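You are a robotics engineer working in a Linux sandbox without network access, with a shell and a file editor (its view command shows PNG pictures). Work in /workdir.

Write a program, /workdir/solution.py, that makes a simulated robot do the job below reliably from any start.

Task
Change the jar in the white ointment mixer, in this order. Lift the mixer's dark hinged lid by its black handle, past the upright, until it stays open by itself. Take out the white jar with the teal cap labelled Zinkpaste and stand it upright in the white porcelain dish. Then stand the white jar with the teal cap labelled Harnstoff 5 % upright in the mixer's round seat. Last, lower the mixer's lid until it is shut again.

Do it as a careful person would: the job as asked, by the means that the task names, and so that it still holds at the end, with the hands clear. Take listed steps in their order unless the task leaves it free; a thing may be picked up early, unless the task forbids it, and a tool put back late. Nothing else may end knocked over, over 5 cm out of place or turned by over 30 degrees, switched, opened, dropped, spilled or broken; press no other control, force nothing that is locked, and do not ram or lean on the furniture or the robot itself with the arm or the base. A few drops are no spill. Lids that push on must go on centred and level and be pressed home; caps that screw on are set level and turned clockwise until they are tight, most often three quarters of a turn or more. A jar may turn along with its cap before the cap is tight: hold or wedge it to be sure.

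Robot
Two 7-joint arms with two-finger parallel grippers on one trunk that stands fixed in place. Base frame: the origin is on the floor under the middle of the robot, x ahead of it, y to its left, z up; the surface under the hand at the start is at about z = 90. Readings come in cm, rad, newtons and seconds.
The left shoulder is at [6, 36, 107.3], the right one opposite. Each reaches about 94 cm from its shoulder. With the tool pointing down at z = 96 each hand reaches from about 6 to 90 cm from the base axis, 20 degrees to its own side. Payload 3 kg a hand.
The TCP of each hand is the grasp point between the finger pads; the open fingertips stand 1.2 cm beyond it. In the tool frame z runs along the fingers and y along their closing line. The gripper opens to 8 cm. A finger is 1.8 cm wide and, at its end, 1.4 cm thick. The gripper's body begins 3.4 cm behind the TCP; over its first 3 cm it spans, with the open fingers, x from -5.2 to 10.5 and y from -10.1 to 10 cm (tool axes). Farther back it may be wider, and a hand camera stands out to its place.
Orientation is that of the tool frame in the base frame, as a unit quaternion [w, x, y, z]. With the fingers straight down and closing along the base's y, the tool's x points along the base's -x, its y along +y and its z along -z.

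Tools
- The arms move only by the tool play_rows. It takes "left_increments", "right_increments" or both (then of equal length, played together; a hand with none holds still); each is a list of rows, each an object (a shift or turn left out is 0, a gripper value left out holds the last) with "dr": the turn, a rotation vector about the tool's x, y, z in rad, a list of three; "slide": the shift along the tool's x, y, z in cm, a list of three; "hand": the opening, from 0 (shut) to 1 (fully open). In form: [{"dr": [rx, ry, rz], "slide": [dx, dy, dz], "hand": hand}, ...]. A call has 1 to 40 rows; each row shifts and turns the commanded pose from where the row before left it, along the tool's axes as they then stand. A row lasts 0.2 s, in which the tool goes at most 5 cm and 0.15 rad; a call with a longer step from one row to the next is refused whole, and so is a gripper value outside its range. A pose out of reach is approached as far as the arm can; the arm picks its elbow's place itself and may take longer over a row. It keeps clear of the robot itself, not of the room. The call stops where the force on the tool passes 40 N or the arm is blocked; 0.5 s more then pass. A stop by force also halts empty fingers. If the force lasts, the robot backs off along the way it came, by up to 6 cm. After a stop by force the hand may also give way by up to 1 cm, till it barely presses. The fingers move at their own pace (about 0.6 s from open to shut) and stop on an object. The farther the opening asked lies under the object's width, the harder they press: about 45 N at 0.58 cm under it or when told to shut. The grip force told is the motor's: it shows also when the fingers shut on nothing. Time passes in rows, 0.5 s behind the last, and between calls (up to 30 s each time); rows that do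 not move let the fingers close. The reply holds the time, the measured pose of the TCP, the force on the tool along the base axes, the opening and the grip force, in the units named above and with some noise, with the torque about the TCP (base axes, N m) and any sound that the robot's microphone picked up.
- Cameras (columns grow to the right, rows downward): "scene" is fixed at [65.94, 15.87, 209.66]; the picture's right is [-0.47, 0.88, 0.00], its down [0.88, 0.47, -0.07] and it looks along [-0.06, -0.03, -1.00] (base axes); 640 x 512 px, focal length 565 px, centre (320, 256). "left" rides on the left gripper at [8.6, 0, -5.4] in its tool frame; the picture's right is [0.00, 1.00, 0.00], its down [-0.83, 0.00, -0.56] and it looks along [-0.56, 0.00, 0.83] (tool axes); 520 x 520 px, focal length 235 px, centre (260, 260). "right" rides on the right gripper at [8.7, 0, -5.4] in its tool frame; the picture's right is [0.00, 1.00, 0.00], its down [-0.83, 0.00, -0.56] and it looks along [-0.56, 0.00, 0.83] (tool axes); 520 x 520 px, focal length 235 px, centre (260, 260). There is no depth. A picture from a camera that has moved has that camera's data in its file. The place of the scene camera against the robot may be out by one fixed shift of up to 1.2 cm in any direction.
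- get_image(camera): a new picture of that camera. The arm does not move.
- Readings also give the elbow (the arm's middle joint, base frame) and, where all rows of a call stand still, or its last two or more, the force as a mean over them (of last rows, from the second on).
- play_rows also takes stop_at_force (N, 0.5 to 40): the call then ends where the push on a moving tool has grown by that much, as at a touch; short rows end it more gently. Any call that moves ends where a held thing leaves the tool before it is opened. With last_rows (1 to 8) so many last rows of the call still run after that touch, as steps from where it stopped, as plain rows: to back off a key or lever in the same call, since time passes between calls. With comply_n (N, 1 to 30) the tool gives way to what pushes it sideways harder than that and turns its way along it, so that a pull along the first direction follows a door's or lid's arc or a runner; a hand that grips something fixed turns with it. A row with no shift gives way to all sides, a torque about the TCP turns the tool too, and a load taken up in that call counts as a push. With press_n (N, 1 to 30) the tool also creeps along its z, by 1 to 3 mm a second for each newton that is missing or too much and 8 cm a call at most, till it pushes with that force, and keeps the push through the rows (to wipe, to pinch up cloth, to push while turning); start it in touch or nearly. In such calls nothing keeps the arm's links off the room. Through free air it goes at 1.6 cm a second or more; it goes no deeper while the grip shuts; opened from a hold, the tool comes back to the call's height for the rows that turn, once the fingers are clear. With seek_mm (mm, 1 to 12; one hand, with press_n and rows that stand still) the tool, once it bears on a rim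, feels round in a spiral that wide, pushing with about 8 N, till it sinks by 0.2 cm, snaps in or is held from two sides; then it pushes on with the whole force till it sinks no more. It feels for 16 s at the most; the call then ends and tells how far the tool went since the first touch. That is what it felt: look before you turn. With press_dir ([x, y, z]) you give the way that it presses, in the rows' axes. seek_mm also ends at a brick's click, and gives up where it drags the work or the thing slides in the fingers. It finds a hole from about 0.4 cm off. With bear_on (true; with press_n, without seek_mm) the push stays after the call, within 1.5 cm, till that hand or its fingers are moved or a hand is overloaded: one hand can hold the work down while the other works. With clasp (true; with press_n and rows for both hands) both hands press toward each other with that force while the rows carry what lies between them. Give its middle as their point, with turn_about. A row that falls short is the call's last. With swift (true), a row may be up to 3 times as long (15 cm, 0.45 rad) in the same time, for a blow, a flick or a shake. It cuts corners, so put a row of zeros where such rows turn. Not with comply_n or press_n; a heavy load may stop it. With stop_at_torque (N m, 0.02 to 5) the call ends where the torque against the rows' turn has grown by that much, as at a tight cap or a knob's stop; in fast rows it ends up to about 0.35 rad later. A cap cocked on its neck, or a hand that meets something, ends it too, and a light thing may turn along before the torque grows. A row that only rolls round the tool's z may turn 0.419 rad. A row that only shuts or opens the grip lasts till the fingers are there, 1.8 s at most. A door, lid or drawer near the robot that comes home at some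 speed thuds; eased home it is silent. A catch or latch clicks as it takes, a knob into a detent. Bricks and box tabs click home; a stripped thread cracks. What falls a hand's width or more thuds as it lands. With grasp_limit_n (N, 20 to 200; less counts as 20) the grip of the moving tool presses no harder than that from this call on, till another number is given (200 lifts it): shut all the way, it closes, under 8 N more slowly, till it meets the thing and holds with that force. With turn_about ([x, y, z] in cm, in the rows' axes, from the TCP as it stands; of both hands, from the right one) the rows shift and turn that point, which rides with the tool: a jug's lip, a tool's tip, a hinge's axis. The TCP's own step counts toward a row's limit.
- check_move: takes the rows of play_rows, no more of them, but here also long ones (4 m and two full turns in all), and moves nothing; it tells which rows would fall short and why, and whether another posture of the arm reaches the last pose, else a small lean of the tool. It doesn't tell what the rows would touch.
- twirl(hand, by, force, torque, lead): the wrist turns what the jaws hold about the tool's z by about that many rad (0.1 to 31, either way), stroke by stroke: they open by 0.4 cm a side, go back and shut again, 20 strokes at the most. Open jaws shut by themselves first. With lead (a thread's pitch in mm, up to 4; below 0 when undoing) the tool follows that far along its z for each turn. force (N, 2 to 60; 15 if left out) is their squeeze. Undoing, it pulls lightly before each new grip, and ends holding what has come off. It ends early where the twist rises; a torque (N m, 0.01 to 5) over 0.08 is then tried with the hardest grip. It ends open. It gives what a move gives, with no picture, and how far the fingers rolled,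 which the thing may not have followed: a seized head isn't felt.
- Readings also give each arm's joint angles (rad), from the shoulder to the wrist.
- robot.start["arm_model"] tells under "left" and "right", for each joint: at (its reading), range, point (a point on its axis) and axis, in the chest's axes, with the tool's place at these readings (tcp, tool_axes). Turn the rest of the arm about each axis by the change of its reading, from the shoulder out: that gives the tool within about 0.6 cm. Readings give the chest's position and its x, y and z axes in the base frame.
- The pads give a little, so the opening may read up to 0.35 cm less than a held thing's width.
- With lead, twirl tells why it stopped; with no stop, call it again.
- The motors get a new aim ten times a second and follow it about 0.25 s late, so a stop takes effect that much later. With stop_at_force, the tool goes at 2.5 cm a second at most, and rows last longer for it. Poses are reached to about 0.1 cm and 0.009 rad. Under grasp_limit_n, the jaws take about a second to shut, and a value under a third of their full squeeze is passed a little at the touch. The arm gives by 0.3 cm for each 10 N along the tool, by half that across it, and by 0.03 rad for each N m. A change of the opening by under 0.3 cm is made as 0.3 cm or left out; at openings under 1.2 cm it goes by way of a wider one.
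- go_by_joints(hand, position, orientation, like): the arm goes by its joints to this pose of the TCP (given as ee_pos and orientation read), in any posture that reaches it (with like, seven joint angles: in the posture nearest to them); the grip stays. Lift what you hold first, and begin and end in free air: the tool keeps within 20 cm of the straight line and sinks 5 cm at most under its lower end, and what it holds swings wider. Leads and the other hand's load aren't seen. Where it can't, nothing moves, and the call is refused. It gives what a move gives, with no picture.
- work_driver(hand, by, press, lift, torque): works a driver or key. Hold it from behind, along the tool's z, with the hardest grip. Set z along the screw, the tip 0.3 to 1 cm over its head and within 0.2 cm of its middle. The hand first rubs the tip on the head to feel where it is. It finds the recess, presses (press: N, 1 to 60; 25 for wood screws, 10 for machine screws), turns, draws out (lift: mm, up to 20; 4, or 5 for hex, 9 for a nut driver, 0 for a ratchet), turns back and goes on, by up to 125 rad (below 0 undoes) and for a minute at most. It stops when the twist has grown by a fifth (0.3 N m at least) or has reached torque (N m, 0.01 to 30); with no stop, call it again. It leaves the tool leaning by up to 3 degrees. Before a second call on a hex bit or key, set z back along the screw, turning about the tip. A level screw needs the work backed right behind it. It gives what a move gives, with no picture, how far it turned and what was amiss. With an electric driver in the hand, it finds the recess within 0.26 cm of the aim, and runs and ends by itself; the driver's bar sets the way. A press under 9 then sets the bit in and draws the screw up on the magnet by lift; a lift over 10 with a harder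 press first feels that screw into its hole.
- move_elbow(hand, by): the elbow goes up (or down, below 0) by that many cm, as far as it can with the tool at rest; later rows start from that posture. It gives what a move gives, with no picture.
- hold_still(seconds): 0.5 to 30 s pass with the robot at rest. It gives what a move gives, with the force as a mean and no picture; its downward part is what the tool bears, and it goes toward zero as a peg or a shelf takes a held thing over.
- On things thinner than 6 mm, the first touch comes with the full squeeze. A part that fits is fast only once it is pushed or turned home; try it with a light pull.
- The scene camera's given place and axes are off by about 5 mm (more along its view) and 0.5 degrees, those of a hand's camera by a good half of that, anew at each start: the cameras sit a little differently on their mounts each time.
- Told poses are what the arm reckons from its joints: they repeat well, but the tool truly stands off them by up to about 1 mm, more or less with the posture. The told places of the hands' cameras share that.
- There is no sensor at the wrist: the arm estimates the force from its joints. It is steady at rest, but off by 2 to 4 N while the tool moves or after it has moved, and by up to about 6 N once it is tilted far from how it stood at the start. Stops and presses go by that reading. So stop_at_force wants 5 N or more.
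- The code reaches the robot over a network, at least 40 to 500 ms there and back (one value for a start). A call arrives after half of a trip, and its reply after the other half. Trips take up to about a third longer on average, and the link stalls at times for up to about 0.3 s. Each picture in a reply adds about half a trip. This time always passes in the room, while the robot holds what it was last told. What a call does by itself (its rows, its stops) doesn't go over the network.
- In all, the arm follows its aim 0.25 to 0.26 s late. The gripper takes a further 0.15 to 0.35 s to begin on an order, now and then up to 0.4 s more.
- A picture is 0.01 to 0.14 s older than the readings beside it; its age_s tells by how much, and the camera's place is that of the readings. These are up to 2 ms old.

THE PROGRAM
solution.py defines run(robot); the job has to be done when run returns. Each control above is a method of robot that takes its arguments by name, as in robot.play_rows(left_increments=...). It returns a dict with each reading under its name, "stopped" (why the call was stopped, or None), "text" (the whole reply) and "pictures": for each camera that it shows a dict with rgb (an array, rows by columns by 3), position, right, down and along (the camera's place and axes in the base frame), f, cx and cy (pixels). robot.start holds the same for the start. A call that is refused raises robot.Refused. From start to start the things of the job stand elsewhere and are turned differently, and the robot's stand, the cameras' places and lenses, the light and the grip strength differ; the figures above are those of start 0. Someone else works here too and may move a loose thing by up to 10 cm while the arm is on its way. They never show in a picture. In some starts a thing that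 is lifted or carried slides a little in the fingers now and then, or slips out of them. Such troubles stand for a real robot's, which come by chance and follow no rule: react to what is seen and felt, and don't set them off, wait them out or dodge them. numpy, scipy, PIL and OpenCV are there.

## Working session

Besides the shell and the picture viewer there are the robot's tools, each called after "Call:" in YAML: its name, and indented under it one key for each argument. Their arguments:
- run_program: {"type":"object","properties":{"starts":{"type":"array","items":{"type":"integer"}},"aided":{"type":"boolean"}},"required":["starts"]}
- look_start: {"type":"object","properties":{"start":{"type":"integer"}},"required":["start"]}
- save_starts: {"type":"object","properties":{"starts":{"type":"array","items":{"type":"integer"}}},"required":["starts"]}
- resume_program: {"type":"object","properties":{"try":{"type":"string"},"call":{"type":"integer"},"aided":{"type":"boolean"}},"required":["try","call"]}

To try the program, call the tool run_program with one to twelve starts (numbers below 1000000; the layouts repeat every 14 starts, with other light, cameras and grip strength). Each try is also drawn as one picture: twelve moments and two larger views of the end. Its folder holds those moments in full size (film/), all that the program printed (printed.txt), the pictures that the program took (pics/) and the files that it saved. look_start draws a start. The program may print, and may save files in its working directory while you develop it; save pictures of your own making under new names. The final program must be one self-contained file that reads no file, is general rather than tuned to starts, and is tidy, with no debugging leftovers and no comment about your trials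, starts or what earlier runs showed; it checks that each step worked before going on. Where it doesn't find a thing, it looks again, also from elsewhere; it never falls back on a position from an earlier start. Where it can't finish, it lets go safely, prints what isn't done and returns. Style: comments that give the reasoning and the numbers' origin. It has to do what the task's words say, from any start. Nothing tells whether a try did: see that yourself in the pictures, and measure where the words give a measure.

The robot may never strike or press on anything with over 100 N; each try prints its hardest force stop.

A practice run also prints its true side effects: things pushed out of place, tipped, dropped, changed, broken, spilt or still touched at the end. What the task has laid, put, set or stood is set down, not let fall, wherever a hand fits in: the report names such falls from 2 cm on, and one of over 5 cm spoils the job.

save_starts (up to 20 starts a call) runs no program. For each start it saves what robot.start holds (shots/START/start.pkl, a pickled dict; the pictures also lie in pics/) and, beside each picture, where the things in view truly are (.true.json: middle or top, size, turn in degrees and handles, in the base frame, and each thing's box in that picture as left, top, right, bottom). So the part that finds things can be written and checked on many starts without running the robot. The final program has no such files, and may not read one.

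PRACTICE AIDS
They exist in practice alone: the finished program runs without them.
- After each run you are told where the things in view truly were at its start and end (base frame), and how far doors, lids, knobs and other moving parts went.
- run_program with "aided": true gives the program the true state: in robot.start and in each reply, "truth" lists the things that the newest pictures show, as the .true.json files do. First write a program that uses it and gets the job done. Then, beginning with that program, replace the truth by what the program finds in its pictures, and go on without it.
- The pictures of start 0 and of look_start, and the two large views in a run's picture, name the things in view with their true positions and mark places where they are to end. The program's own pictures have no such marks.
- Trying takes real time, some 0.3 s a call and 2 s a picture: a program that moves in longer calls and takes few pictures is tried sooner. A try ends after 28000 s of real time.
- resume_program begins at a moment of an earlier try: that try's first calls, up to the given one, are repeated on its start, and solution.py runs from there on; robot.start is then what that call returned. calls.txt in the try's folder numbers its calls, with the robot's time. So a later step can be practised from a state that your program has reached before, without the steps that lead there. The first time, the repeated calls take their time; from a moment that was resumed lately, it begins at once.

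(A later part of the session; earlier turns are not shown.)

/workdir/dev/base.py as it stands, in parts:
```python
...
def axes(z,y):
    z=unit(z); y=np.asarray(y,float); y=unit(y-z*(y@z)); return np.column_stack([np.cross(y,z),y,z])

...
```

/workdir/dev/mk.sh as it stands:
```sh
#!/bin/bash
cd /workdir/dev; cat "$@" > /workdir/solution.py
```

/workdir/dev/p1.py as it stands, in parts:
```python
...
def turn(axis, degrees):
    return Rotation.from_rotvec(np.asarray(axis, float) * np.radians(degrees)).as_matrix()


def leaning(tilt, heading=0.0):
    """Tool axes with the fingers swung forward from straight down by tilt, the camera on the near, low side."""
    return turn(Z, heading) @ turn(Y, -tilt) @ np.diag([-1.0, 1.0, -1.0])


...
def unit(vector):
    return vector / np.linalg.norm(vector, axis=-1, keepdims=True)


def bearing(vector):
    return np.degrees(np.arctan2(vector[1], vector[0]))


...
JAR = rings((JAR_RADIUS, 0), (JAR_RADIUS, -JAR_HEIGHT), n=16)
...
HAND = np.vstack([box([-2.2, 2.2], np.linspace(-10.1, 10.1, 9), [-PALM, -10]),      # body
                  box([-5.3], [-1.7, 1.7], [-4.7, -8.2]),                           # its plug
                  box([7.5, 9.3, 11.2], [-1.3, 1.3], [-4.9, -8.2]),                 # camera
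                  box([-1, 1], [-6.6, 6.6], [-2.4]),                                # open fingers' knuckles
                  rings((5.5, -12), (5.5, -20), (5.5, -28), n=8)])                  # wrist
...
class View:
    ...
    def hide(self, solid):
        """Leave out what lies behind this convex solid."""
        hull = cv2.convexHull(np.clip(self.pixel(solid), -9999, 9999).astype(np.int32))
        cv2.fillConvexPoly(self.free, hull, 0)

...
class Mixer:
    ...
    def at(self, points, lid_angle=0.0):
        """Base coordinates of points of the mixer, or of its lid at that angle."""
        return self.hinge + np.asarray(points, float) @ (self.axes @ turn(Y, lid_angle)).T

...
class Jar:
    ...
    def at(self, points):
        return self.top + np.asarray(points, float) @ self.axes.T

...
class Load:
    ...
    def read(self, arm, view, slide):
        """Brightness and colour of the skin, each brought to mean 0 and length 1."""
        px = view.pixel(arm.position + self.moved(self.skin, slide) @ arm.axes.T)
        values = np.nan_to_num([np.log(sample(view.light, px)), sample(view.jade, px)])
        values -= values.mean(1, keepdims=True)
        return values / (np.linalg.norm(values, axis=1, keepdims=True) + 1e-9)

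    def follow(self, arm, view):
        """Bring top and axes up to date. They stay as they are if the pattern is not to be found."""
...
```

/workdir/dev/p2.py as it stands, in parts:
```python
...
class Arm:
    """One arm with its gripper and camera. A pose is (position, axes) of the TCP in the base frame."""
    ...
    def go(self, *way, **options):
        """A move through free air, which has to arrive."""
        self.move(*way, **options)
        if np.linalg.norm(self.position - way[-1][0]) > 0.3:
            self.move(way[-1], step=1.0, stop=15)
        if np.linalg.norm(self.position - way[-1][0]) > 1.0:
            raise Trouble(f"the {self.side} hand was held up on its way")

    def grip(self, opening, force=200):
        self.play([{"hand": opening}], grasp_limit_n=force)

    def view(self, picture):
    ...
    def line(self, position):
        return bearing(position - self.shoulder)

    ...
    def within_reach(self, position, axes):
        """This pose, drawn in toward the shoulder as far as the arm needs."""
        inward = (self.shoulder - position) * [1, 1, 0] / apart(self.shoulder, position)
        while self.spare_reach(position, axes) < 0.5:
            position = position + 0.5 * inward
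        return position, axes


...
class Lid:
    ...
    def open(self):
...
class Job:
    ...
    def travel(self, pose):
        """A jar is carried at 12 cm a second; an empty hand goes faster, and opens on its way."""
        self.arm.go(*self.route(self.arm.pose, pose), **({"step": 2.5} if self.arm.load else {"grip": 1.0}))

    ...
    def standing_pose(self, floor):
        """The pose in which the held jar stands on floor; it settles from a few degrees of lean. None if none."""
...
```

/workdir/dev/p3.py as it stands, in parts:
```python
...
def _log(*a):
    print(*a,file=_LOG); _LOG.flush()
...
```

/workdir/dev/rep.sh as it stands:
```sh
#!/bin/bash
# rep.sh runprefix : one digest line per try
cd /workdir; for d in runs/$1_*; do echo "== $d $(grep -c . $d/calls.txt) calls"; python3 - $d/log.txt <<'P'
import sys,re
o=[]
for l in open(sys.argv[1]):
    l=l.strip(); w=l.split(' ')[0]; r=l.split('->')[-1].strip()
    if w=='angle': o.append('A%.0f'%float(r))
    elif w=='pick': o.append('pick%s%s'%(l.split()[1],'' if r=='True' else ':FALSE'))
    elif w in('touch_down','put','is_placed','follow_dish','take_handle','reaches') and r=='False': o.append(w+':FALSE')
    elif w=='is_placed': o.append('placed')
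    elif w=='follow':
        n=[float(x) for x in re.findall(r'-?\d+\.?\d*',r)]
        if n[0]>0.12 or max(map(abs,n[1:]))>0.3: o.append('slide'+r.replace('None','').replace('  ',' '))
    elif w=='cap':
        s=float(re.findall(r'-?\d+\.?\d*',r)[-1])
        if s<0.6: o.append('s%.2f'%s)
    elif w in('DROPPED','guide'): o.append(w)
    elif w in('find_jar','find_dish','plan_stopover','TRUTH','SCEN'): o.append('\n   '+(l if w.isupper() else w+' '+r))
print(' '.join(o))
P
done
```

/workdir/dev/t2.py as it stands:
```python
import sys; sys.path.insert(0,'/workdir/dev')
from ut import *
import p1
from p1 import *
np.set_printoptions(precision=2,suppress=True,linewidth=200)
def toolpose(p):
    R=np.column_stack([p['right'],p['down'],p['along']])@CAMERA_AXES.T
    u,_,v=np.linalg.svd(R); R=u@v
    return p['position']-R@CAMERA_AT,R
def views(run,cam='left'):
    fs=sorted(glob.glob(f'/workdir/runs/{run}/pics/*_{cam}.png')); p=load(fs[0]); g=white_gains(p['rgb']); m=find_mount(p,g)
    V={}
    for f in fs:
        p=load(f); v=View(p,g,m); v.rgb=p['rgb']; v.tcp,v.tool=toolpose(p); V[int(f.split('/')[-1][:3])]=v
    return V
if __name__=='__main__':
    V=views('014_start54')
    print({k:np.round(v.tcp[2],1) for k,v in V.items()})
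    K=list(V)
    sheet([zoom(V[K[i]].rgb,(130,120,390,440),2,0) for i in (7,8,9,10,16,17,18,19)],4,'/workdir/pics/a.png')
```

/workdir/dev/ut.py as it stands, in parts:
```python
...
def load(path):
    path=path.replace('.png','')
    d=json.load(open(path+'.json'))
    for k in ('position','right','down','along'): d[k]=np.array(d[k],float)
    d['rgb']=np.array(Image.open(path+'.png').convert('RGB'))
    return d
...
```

Call:
run_program:
  starts: [63,66,68]

```text
start 63: the program ran to its end; ended at 162 s after 78 calls; force stops 0; side effects: none; picture: runs/020_start63/film.png
truly, at the start (base frame, cm): ointment mixer lid middle [72.3, 25.0, 109.6], turned to -0.0 degrees (shut 0.0, open 100.0); catch dish top [61.2, -0.5, 90.7], turned -66.0 degrees; mixing jar middle [48.0, 6.0, 93.6], turned -90.0 degrees
truly, at the end (base frame, cm): ointment mixer lid middle [72.3, 25.0, 109.6], turned to -0.0 degrees (shut 0.0, open 100.0); mixing jar middle [61.1, -0.4, 94.3], turned -126.0 degrees; catch dish top [61.2, -0.5, 90.7], turned -66.0 degrees; ointment mixer start key middle [58.0, 23.0, 100.1], slid to -0.0 (shut 0.0, open 0.2)
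truly, parts that move: ointment mixer lid turns from 0 (shut) to 100 (open) degrees: -0 at the start, -0 to 100 on the way, -0 at the end; ointment mixer stop key slides from 0 (shut) to 2 (open) mm: -0 at the start, -0 to -0 on the way, -0 at the end; ointment mixer start key slides from 0 (shut) to 2 (open) mm: -0 at the start, -0 to -0 on the way, -0 at the end; ointment mixer power switch turns from -12 (shut) to 12 (open) degrees: -12 at the start, -12 to -12 on the way, -12 at the end; ointment mixer time dial turns from 0 (shut) to 180 (open) degrees: 0 at the start, 0 to 0 on the way, 0 at the end; making bench first unit first drawer slides from 0 (shut) to 430 (open) mm: 0 at the start, 0 to 0 on the way, 0 at the end; mixer cup turns from 0 (shut) to 360 (open) degrees: 0 at the start, 0 to 0 on the way, 0 at the end; hotplate stirrer heat dial turns from 0 (shut) to 240 (open) degrees: 0 at the start, 0 to 0 on the way, 0 at the end
The jar is changed and the lid is shut.

start 66: the program ran to its end; ended at 191 s after 87 calls; force stops 0; side effects: none; picture: runs/020_start66/film.png
truly, at the start (base frame, cm): ointment mixer lid middle [77.3, 30.0, 109.6], turned to -0.0 degrees (shut 0.0, open 100.0); catch dish top [65.5, -5.6, 90.7], turned -91.0 degrees; mixing jar middle [53.0, 11.0, 93.6], turned -90.0 degrees
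truly, at the end (base frame, cm): ointment mixer lid middle [77.3, 30.0, 109.6], turned to -0.0 degrees (shut 0.0, open 100.0); mixing jar middle [65.4, -5.4, 94.3], turned -120.0 degrees; catch dish top [65.5, -5.6, 90.7], turned -91.0 degrees
truly, parts that move: ointment mixer lid turns from 0 (shut) to 100 (open) degrees: -0 at the start, -0 to 100 on the way, -0 at the end; ointment mixer stop key slides from 0 (shut) to 2 (open) mm: -0 at the start, -0 to -0 on the way, -0 at the end; ointment mixer start key slides from 0 (shut) to 2 (open) mm: -0 at the start, -0 to -0 on the way, -0 at the end; ointment mixer power switch turns from -12 (shut) to 12 (open) degrees: -12 at the start, -12 to -12 on the way, -12 at the end; ointment mixer time dial turns from 0 (shut) to 180 (open) degrees: 0 at the start, 0 to 0 on the way, 0 at the end; making bench first unit first drawer slides from 0 (shut) to 430 (open) mm: 0 at the start, 0 to 0 on the way, 0 at the end; mixer cup turns from 0 (shut) to 360 (open) degrees: -0 at the start, -0.1 to -0 on the way, -0.1 at the end; hotplate stirrer heat dial turns from 0 (shut) to 240 (open) degrees: 0 at the start, 0 to 0 on the way, 0 at the end
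The jar is changed and the lid is shut.

start 68: the program ran to its end; ended at 145 s after 78 calls; force stops 0; side effects: none; picture: runs/020_start68/film.png
truly, at the start (base frame, cm): ointment mixer lid middle [72.3, 25.0, 109.6], turned to -0.0 degrees (shut 0.0, open 100.0); catch dish top [81.8, -9.9, 90.7], turned 76.0 degrees; mixing jar middle [48.0, 6.0, 93.6], turned -90.0 degrees
truly, at the end (base frame, cm): ointment mixer lid middle [72.3, 25.0, 109.6], turned to -0.0 degrees (shut 0.0, open 100.0); mixing jar middle [81.7, -9.8, 94.3], turned -120.0 degrees; catch dish top [81.8, -9.9, 90.7], turned 76.0 degrees; ointment mixer start key middle [58.0, 23.0, 100.1], slid to -0.0 (shut 0.0, open 0.2)
truly, parts that move: ointment mixer lid turns from 0 (shut) to 100 (open) degrees: -0 at the start, -0 to 100 on the way, -0 at the end; ointment mixer stop key slides from 0 (shut) to 2 (open) mm: -0 at the start, -0 to -0 on the way, -0 at the end; ointment mixer start key slides from 0 (shut) to 2 (open) mm: -0 at the start, -0 to -0 on the way, -0 at the end; ointment mixer power switch turns from -12 (shut) to 12 (open) degrees: -12 at the start, -12 to -12 on the way, -12 at the end; ointment mixer time dial turns from 0 (shut) to 180 (open) degrees: 0 at the start, 0 to 0 on the way, 0 at the end; making bench first unit first drawer slides from 0 (shut) to 430 (open) mm: 0 at the start, 0 to 0 on the way, 0 at the end; mixer cup turns from 0 (shut) to 360 (open) degrees: -0 at the start, -0 to -0 on the way, 0 at the end; hotplate stirrer heat dial turns from 0 (shut) to 240 (open) degrees: 0 at the start, 0 to 0 on the way, 0 at the end
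The jar is changed and the lid is shut.
```

```bash
cd /workdir; dev/rep.sh 020; sed -n '/^angle () -> 100\|^angle () -> 99/,/^is_placed/p' runs/020_start63/log.txt | head -34 | cut -c1-170; grep -n "" runs/020_start63/calls.txt | sed -n '18,34p' | tr '\n' ';'
```

```text
== runs/020_start63 78 calls
A-0 A100 pick(10) placed pick(10) placed A101 guide A70 A-0
== runs/020_start66 87 calls
A-0 A84 guide A100 pick(10) placed pick(10) placed A100 guide A72 A-0
== runs/020_start68 78 calls
A-0 A100 s0.59 pick(35) placed pick(10) placed A100 guide A71 A0
angle () -> 100.48 
    t48 l [ 71.49  24.95 115.89] w 7.99 F [1.0, -2.3, 2.4] q6 1.136 
cap [ 71.48  24.89 109.21   0.     0.  ] -> ([ 71.52  24.95 109.25   0.     0.  ] [0.96])
    t50 l [ 71.44  24.79 111.25] w 7.99 F [0.4, -0.1, 2.6] q6 1.035 
cap [ 71.52  24.95 109.25   0.     0.  ] -> ([ 71.51  24.94 109.24   0.     0.  ] [0.96 0.97])
    t53 l [ 71.42  25.03 106.79] w 7.99 F [-0.8, -1.8, 1.8] q6 0.927 
cap [ 71.51  24.94 109.24   0.     0.  ] -> ([ 71.47  24.95 109.28   0.     0.  ] [0.96])
    t56 l [ 71.43  25.02 106.83] w 5.81 F [-0.7, -1.8, 1.7] q6 0.927 
pick (10) -> True 
    t57 l [ 71.43  25.01 113.97] w 5.81 F [0.4, -2.9, 0.9] q6 1.096 
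follow  -> None 0.02 [-0.    0.07 -0.  ]
    t62 l [ 61.01  -0.48 104.83] w 5.75 F [1.1, -1.2, 0.6] q6 0.887 
follow  -> None 0.08 [ 0.02 -0.   -0.02]
follow_dish (.) -> True 
    t64 l [ 61.05  -0.4  100.44] w 5.75 F [2.5, -0.9, 0.0] q6 0.791 
follow  -> None 0.08 [-0.01  0.09  0.  ]
follow_dish (.) -> True 
    t69 l [61.07 -0.4  95.77] w 5.75 F [-0.5, -3.6, 3.3] q6 0.695 stopped in row 18 (left hand): TOUCH
touch_down ([61.05 -0.36 95.88] R) -> True 
follow  -> None 0.10 [-0.14  0.12  0.14]
follow_dish (.) -> True 
    t70 l [61.07 -0.4  95.77] w 7.99 F [-0.6, -3.4, 3.5] q6 0.695 
    t72 l [ 61.05  -0.34 104.76] w 7.99 F [-0.4, -0.4, 1.1] q6 0.888 
put (. .) -> True 
carry (left 10 . .) -> True 
    t73 l [ 61.25  -0.68 104.54] w 7.99 F [-0.5, -0.5, 2.4] q6 0.887 
cap [61.25 -0.62 98.    0.    0.  ] -> ([61.12 -0.48 98.15  0.    0.  ] [1.])
follow_dish (.) -> True 
is_placed (. .) -> True 
angle () -> 100.56 
    t109 l [ 82.93  36.37 125.92] w 3.2 F [-0.9, -5.4, 1.6] q6 0.091 
    t112 l [ 87.3   36.45 123.68] w 3.2 F [-0.6, -6.2, 3.0] q6 0.106 
    t115 l [ 87.3   36.66 123.68] w 0.51 F [-1.8, -3.2, 2.9] q6 0.106 
    t121 l [ 77.93  36.67 123.24] w 0.51 F [0.5, -0.7, 5.9] q6 -0.387 
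18:18 47.5 s play_rows;19:19 47.8 s get_image;20:20 50.1 s play_rows;21:21 50.4 s get_image;22:22 53.2 s play_rows;23:23 53.5 s get_image;24:24 55.5 s play_rows;25:25 55.8 s get_image;26:26 57.3 s play_rows;27:27 57.6 s get_image;28:28 62.0 s play_rows;29:29 62.3 s get_image;30:30 63.7 s play_rows;31:31 64.0 s get_image;32:32 68.6 s play_rows;33:33 68.9 s get_image;34:34 70.3 s play_rows;
```

```bash
cd /workdir/dev; cat > p4.py <<'E'

# ---- dev scenarios
MODES=['well','bench']
_put=Job.put; _todo={}; _truth=[None]
def _scen(self,goal,follow=None):
    if 'rng' not in _todo:
        _todo['rng']=np.random.default_rng(int(self.robot.start['pictures']['left']['rgb'].sum())+SEED); _todo['m']=list(MODES)
    rng=_todo['rng']; arm=self.arm; m=_todo['m']
    def off(lo,hi): return turn(Z,rng.uniform(0,360))@X*rng.uniform(lo,hi)
    if self.done==1 and 'well' in m:
        m.remove('well'); o=off(1.3,6); _log('SCEN well',o); arm.go((arm.position+o,arm.axes),step=2); arm.grip(1.0)
    if self.done==1 and 'dish' in m:
        m.remove('dish'); o=off(2,5); _log('SCEN dish',o); p,a=self.standing_pose(self.dish); self.travel(arm.within_reach(p+o+7*Z,a)); arm.grip(1.0)
    if self.done==2 and 'seat' in m:
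        m.remove('seat'); o=off(1.3,6); _log('SCEN seat',o); p,a=self.standing_pose(goal()); self.travel((p+o+7*Z,a)); arm.grip(1.0)
    if self.done==2 and 'bench' in m:
        m.remove('bench'); h=rng.uniform(0,360); _log('SCEN bench',h)
        R=turn(turn(Z,h)@Y,42)
        p=self.mixer.at([-28,rng.choice([27,-28]) if self.dish[0]>68 else 27,-15.5]); a=R@leaning(10,arm.line(p))
        pts=arm.load.at(JAR)@a.T; q=p-pts.mean(0)*[1,1,0]+Z*(0.3-pts[:,2].min())
        low=(q+HAND@a.T)[:,2].min()-self.mixer.bench
        if low<1: q=q+Z*(1-low)
        self.travel((q+9*Z,a)); arm.go((q,a),step=1); arm.grip(1.0)
    return _put(self,goal,follow)
Job.put=_scen
_gi=Arm.look
def _look(self):
    r=self.robot.get_image(camera=self.side); _truth[0]=r.get('truth')
    v=self.view(r['pictures'][self.side])
    if self.load:
        self.load.follow(self,v); v.hide(self.position+self.load.at(1.1*JAR)@self.axes.T)
    return v
Arm.look=_look
_fj=Job.find_jar
def _f(self):
    _fj(self); t=_truth[0]
    if t:
        t=t if isinstance(t,list) else t.get('things',t)
        def pos(x): return np.array(x.get('middle') or x.get('top'),float)
        J=[pos(x) for x in t if x['name']=='mixing jar']; C=[pos(x) for x in t if x['name']=='lid']
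        if J and C:
            j=min(J,key=lambda p:np.linalg.norm(p-self.jar.top)); c=min(C,key=lambda p:np.linalg.norm(p-self.jar.top)); u=unit(c-j)
            _log('TRUTH lean %.0f dir %.0f  err top %.2f axis %.1f'%(np.degrees(np.arccos(u[2])),bearing(u),np.linalg.norm(c+0.75*u-self.jar.top),np.degrees(np.arccos(min(1,u@self.jar.axes[:,2])))))
Job.find_jar=_f
SEED=0
E
./mk.sh p1.py p2.py p3.py p4.py
```

```text
(no output)
```

Call:
run_program:
  starts: [1,2,3,4]
  aided: true

```text
start 1: the program crashed; ended at 60 s after 38 calls; force stops 0; side effects: cream jar tipped; picture: runs/021_start1/film.png
truly, at the start (base frame, cm): ointment mixer lid middle [72.3, 25.0, 109.6], turned to -0.0 degrees (shut 0.0, open 100.0); catch dish top [72.8, -1.3, 90.7], turned 12.0 degrees; mixing jar middle [48.0, 6.0, 93.6], turned -90.0 degrees
truly, at the end (base frame, cm): ointment mixer lid middle [89.5, 25.0, 115.8], turned to 100.0 degrees (shut 0.0, open 100.0); mixing jar middle [69.8, 18.5, 106.7], turned -65.0 degrees; catch dish top [72.8, -1.3, 90.7], turned 12.0 degrees; mixing jar middle [48.0, 6.0, 93.6], turned -90.0 degrees; lid middle [69.1, 15.9, 108.5], turned -65.0 degrees; ointment mixer power switch middle [57.9, 13.5, 100.3], turned to -12.0 degrees (shut -12.0, open 12.0); mixer cup middle [71.5, 25.0, 101.4], turned to 0.2 degrees (shut 0.0, open 360.0); ointment mixer stop key middle [58.0, 18.5, 100.1], slid to -0.0 (shut 0.0, open 0.2); ointment mixer start key middle [58.0, 23.0, 100.1], slid to -0.0 (shut 0.0, open 0.2); ointment mixer middle [70.0, 25.0, 97.5], turned -90.0 degrees; porcelain dish middle [72.8, -1.3, 92.1], turned 12.0 degrees; ointment mixer time dial middle [54.0, 19.0, 96.0], turned to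 0.0 degrees (shut 0.0, open 180.0); lid middle [48.0, 6.0, 96.8], turned -90.0 degrees; ointment mixer plug middle [102.8, 9.0, 104.0], turned -90.0 degrees; ointment mixer cord middle [95.6, 11.5, 92.6]; hotplate stirrer heat dial middle [59.5, -23.3, 98.0], turned to 0.0 degrees (shut 0.0, open 240.0)
truly, parts that move: ointment mixer lid turns from 0 (shut) to 100 (open) degrees: -0 at the start, -0 to 100 on the way, 100 at the end; ointment mixer stop key slides from 0 (shut) to 2 (open) mm: -0 at the start, -0 to -0 on the way, -0 at the end; ointment mixer start key slides from 0 (shut) to 2 (open) mm: -0 at the start, -0 to -0 on the way, -0 at the end; ointment mixer power switch turns from -12 (shut) to 12 (open) degrees: -12 at the start, -12 to -12 on the way, -12 at the end; ointment mixer time dial turns from 0 (shut) to 180 (open) degrees: 0 at the start, 0 to 0 on the way, 0 at the end; making bench first unit first drawer slides from 0 (shut) to 430 (open) mm: 0 at the start, 0 to 0 on the way, 0 at the end; mixer cup turns from 0 (shut) to 360 (open) degrees: -0 at the start, -0 to 0.2 on the way, 0.2 at the end; hotplate stirrer heat dial turns from 0 (shut) to 240 (open) degrees: 0 at the start, 0 to 0 on the way, 0 at the end
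The jar slipped from the fingers.
Traceback (most recent call last):
  File "solution.py", line 1133, in run
    job.work()
    ~~~~~~~~^^
  File "solution.py", line 1110, in work
    self.bring(*into_dish)
    ~~~~~~~~~~^^^^^^^^^^^^
  File "solution.py", line 1096, in bring
    self.find_jar()
    ~~~~~~~~~~~~~^^
  File "solution.py", line 1223, in _f
    j=min(J,key=lambda p:np.linalg.norm(p-self.jar.top)); c=min(C,key=lambda p:np.linalg.norm(p-self.jar.top)); u=unit(c-j)
                                                                                                                  ~~~~^^^^^
  File "solution.py", line 42, in unit
    return vector / np.linalg.norm(vector, axis=-1, keepdims=True)
                    ~~~~~~~~~~~~~~^^^^^^^^^^^^^^^^^^^^^^^^^^^^^^^^
numpy.exceptions.AxisError: axis -1 is out of bounds for array of dimension 0

start 2: the program crashed; ended at 61 s after 38 calls; force stops 0; side effects: cream jar tipped; picture: runs/021_start2/film.png
truly, at the start (base frame, cm): ointment mixer lid middle [72.3, 25.0, 109.6], turned to -0.0 degrees (shut 0.0, open 100.0); catch dish top [69.8, -3.5, 90.7], turned -176.0 degrees; mixing jar middle [48.0, 6.0, 93.6], turned -90.0 degrees; lid middle [48.0, 6.0, 96.8], turned -90.0 degrees; ointment mixer power switch middle [57.9, 13.5, 100.3], turned to -12.0 degrees (shut -12.0, open 12.0)
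truly, at the end (base frame, cm): ointment mixer lid middle [89.5, 25.0, 115.8], turned to 100.0 degrees (shut 0.0, open 100.0); mixing jar middle [71.5, 24.1, 106.6], turned -102.0 degrees; catch dish top [69.8, -3.5, 90.7], turned -176.0 degrees; mixing jar middle [48.0, 6.0, 93.6], turned -90.0 degrees; mixer cup seat top [71.5, 25.0, 101.7], turned -90.0 degrees; lid middle [71.5, 21.5, 108.5], turned -102.0 degrees; mixer cup middle [71.5, 25.0, 101.4], turned to 0.0 degrees (shut 0.0, open 360.0); ointment mixer power switch middle [57.9, 13.5, 100.3], turned to -12.0 degrees (shut -12.0, open 12.0); ointment mixer stop key middle [58.0, 18.5, 100.1], slid to -0.0 (shut 0.0, open 0.2); ointment mixer middle [70.0, 25.0, 97.5], turned -90.0 degrees; ointment mixer start key middle [58.0, 23.0, 100.1], slid to -0.0 (shut 0.0, open 0.2); ointment mixer time dial middle [54.0, 19.0, 96.0], turned to 0.0 degrees (shut 0.0, open 180.0); porcelain dish middle [69.8, -3.5, 92.1], turned -176.0 degrees; ointment mixer plug middle [102.8, 9.0, 104.0], turned -90.0 degrees; lid middle [48.0, 6.0, 96.8], turned -90.0 degrees; ointment mixer cord middle [95.6, 11.5, 92.6]
truly, parts that move: ointment mixer lid turns from 0 (shut) to 100 (open) degrees: -0 at the start, -0 to 100 on the way, 100 at the end; ointment mixer power switch turns from -12 (shut) to 12 (open) degrees: -12 at the start, -12 to -12 on the way, -12 at the end; ointment mixer stop key slides from 0 (shut) to 2 (open) mm: -0 at the start, -0 to -0 on the way, -0 at the end; ointment mixer start key slides from 0 (shut) to 2 (open) mm: -0 at the start, -0 to -0 on the way, -0 at the end; ointment mixer time dial turns from 0 (shut) to 180 (open) degrees: 0 at the start, 0 to 0 on the way, 0 at the end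; making bench first unit first drawer slides from 0 (shut) to 430 (open) mm: 0 at the start, 0 to 0 on the way, 0 at the end; mixer cup turns from 0 (shut) to 360 (open) degrees: 0 at the start, 0 to 0 on the way, 0 at the end
The jar slipped from the fingers.
Traceback (most recent call last):
  File "solution.py", line 1133, in run
    job.work()
    ~~~~~~~~^^
  File "solution.py", line 1110, in work
    self.bring(*into_dish)
    ~~~~~~~~~~^^^^^^^^^^^^
  File "solution.py", line 1096, in bring
    self.find_jar()
    ~~~~~~~~~~~~~^^
  File "solution.py", line 1223, in _f
    j=min(J,key=lambda p:np.linalg.norm(p-self.jar.top)); c=min(C,key=lambda p:np.linalg.norm(p-self.jar.top)); u=unit(c-j)
                                                                                                                  ~~~~^^^^^
  File "solution.py", line 42, in unit
    return vector / np.linalg.norm(vector, axis=-1, keepdims=True)
                    ~~~~~~~~~~~~~~^^^^^^^^^^^^^^^^^^^^^^^^^^^^^^^^
numpy.exceptions.AxisError: axis -1 is out of bounds for array of dimension 0

start 3: the program crashed; ended at 72 s after 38 calls; force stops 0; side effects: cream jar tipped; cream jar was dropped, not set down; picture: runs/021_start3/film.png
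truly, at the start (base frame, cm): ointment mixer lid middle [72.3, 25.0, 109.6], turned to -0.0 degrees (shut 0.0, open 100.0); catch dish top [68.2, -3.4, 90.7], turned 50.0 degrees; mixing jar middle [48.0, 6.0, 93.6], turned -90.0 degrees
truly, at the end (base frame, cm): ointment mixer lid middle [89.5, 25.0, 115.8], turned to 100.0 degrees (shut 0.0, open 100.0); mixing jar middle [71.0, 24.2, 106.7], turned -78.0 degrees; catch dish top [68.2, -3.4, 90.7], turned 50.0 degrees; mixing jar middle [48.0, 6.0, 93.6], turned -90.0 degrees; mixer cup seat top [71.5, 25.0, 101.7], turned -90.0 degrees; lid middle [69.6, 21.9, 108.4], turned -78.0 degrees; mixer cup middle [71.5, 25.0, 101.4], turned to 0.0 degrees (shut 0.0, open 360.0); ointment mixer power switch middle [57.9, 13.5, 100.3], turned to -12.0 degrees (shut -12.0, open 12.0); ointment mixer stop key middle [58.0, 18.5, 100.1], slid to -0.0 (shut 0.0, open 0.2); ointment mixer middle [70.0, 25.0, 97.5], turned -90.0 degrees; ointment mixer start key middle [58.0, 23.0, 100.1], slid to -0.0 (shut 0.0, open 0.2); ointment mixer time dial middle [54.0, 19.0, 96.0], turned to 0.0 degrees (shut 0.0, open 180.0); porcelain dish middle [68.2, -3.4, 92.1], turned 50.0 degrees; lid middle [48.0, 6.0, 96.8], turned -90.0 degrees; ointment mixer plug middle [102.8, 9.0, 104.0], turned -90.0 degrees; ointment mixer cord middle [95.6, 11.5, 92.6]
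truly, parts that move: ointment mixer lid turns from 0 (shut) to 100 (open) degrees: -0 at the start, -0 to 100 on the way, 100 at the end; ointment mixer stop key slides from 0 (shut) to 2 (open) mm: -0 at the start, -0 to -0 on the way, -0 at the end; ointment mixer start key slides from 0 (shut) to 2 (open) mm: -0 at the start, -0 to -0 on the way, -0 at the end; ointment mixer power switch turns from -12 (shut) to 12 (open) degrees: -12 at the start, -12 to -12 on the way, -12 at the end; ointment mixer time dial turns from 0 (shut) to 180 (open) degrees: 0 at the start, 0 to 0 on the way, 0 at the end; making bench first unit first drawer slides from 0 (shut) to 430 (open) mm: 0 at the start, 0 to 0 on the way, 0 at the end; mixer cup turns from 0 (shut) to 360 (open) degrees: 0 at the start, 0 to 0 on the way, 0 at the end
The jar slipped from the fingers.
Traceback (most recent call last):
  File "solution.py", line 1133, in run
    job.work()
    ~~~~~~~~^^
  File "solution.py", line 1110, in work
    self.bring(*into_dish)
    ~~~~~~~~~~^^^^^^^^^^^^
  File "solution.py", line 1096, in bring
    self.find_jar()
    ~~~~~~~~~~~~~^^
  File "solution.py", line 1223, in _f
    j=min(J,key=lambda p:np.linalg.norm(p-self.jar.top)); c=min(C,key=lambda p:np.linalg.norm(p-self.jar.top)); u=unit(c-j)
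                                                                                                                  ~~~~^^^^^
  File "solution.py", line 42, in unit
    return vector / np.linalg.norm(vector, axis=-1, keepdims=True)
                    ~~~~~~~~~~~~~~^^^^^^^^^^^^^^^^^^^^^^^^^^^^^^^^
numpy.exceptions.AxisError: axis -1 is out of bounds for array of dimension 0

start 4: the program crashed; ended at 67 s after 44 calls; force stops 0; side effects: cream jar was dropped, not set down; picture: runs/021_start4/film.png
truly, at the start (base frame, cm): ointment mixer lid middle [72.3, 30.0, 109.6], turned to -0.0 degrees (shut 0.0, open 100.0); catch dish top [67.7, 1.2, 90.7], turned 96.0 degrees; mixing jar middle [48.0, 11.0, 93.6], turned -90.0 degrees; lid middle [48.0, 11.0, 96.8], turned -90.0 degrees
truly, at the end (base frame, cm): ointment mixer lid middle [89.5, 30.0, 115.8], turned to 100.0 degrees (shut 0.0, open 100.0); mixing jar middle [65.5, 24.0, 104.8], turned -103.0 degrees; catch dish top [67.7, 1.2, 90.7], turned 96.0 degrees; mixing jar middle [48.0, 11.0, 93.6], turned -90.0 degrees; mixer cup seat top [71.5, 30.0, 101.7], turned -90.0 degrees; lid middle [64.6, 23.1, 107.7], turned -103.0 degrees; ointment mixer power switch middle [57.9, 18.5, 100.3], turned to -12.0 degrees (shut -12.0, open 12.0); ointment mixer stop key middle [58.0, 23.5, 100.1], slid to -0.0 (shut 0.0, open 0.2); mixer cup middle [71.5, 30.0, 101.4], turned to -0.1 degrees (shut 0.0, open 360.0); ointment mixer start key middle [58.0, 28.0, 100.1], slid to -0.0 (shut 0.0, open 0.2); ointment mixer middle [70.0, 30.0, 97.5], turned -90.0 degrees; ointment mixer time dial middle [54.0, 24.0, 96.0], turned to 0.0 degrees (shut 0.0, open 180.0); lid middle [48.0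, 11.0, 96.8], turned -90.0 degrees; porcelain dish middle [67.7, 1.2, 92.1], turned 96.0 degrees; ointment mixer plug middle [102.8, 14.0, 104.0], turned -90.0 degrees; ointment mixer cord middle [95.6, 16.5, 92.6]
truly, parts that move: ointment mixer lid turns from 0 (shut) to 100 (open) degrees: -0 at the start, -0 to 100 on the way, 100 at the end; ointment mixer stop key slides from 0 (shut) to 2 (open) mm: -0 at the start, -0 to -0 on the way, -0 at the end; ointment mixer start key slides from 0 (shut) to 2 (open) mm: -0 at the start, -0 to -0 on the way, -0 at the end; ointment mixer power switch turns from -12 (shut) to 12 (open) degrees: -12 at the start, -12 to -12 on the way, -12 at the end; ointment mixer time dial turns from 0 (shut) to 180 (open) degrees: 0 at the start, 0 to 0 on the way, 0 at the end; making bench first unit first drawer slides from 0 (shut) to 430 (open) mm: 0 at the start, 0 to 0 on the way, 0 at the end; mixer cup turns from 0 (shut) to 360 (open) degrees: -0 at the start, -0.1 to -0 on the way, -0.1 at the end; hotplate stirrer heat dial turns from 0 (shut) to 240 (open) degrees: 0 at the start, 0 to 0 on the way, 0 at the end
The jar slipped from the fingers.
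Traceback (most recent call last):
  File "solution.py", line 1133, in run
    job.work()
    ~~~~~~~~^^
  File "solution.py", line 1110, in work
    self.bring(*into_dish)
    ~~~~~~~~~~^^^^^^^^^^^^
  File "solution.py", line 1096, in bring
    self.find_jar()
    ~~~~~~~~~~~~~^^
  File "solution.py", line 1223, in _f
    j=min(J,key=lambda p:np.linalg.norm(p-self.jar.top)); c=min(C,key=lambda p:np.linalg.norm(p-self.jar.top)); u=unit(c-j)
                                                                                                                  ~~~~^^^^^
  File "solution.py", line 42, in unit
    return vector / np.linalg.norm(vector, axis=-1, keepdims=True)
                    ~~~~~~~~~~~~~~^^^^^^^^^^^^^^^^^^^^^^^^^^^^^^^^
numpy.exceptions.AxisError: axis -1 is out of bounds for array of dimension 0
```

```bash
cd /workdir; grep -h "make_out \|^find_jar" runs/021_*/log.txt; python3 - <<'E'
import sys; sys.path.insert(0,'/workdir/dev')
from t2 import *
for mid,cap in (((69.8,18.5,106.7),(69.1,15.9,108.5)),((71.5,24.1,106.6),(71.5,21.5,108.5)),((71.0,24.2,106.7),(69.6,21.9,108.4)),((65.5,24,104.8),(64.6,23.1,107.7))):
    u=unit(np.array(cap)-mid); w=np.cross(Z,u); print(np.array(cap)+0.75*u, unit(w)[:2]*np.degrees(np.arccos(u[2])))
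print(open('/workdir/shots/0/pics/000_left.true.json').read()[:500])
E
```

```text
make_out 0.9473734442054903 [ 69.    15.32 108.87  53.76 -13.98] 55.545659646791115
find_jar () -> None [ 69.    15.32 108.87  53.76 -13.98]
make_out 0.7250041266696048 [ 71.62  20.93 108.75  55.34   0.66] 55.339560702080234
find_jar () -> None [ 71.62  20.93 108.75  55.34   0.66]
make_out 0.7978891613646967 [ 69.32  21.36 108.86  48.93 -30.27] 57.53833900235958
find_jar () -> None [ 69.32  21.36 108.86  48.93 -30.27]
make_out 0.1657210140456795 [ 71.32  30.06 105.98  -2.    10.8 ] 10.986042938343372
make_out 0.8834200419996074 [ 64.39  22.9  108.41  16.19 -15.19] 22.200063736514437
find_jar () -> None [ 64.39  22.9  108.41  16.19 -15.19]
[ 68.94  15.3  108.92] [ 54.3  -14.62]
[ 71.5   20.89 108.94] [53.84  0.  ]
[ 69.27  21.36 108.8 ] [ 49.32 -30.02]
[ 64.39  22.89 108.39] [ 16.76 -16.76]
{"time_s": 0.0, "things": [{"name": "ointment mixer lid", "centre": [72.3, 30.0, 109.6], "handles": [[64.0, 30.0, 114.0]], "moves": "turns", "axis": [0.0, 1.0, 0.0], "pivot": [83.5, 30.0, 105.5], "now": -0.0, "shut_open": [0.0, 100.0], "box": [209, 267, 327, 352]}, {"name": "catch dish", "top": [82.6, -4.1, 90.7], "size": [5.8, 5.8], "yaw": 18.0}, {"name": "mixing jar", "centre": [48.0, 11.0, 93.6], "size": [6.0, 6.0, 7.2], "yaw": -90.0, "tilt": 0, "foot_top_z": [90.0, 97.2], "box": [174, 175, 2
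```

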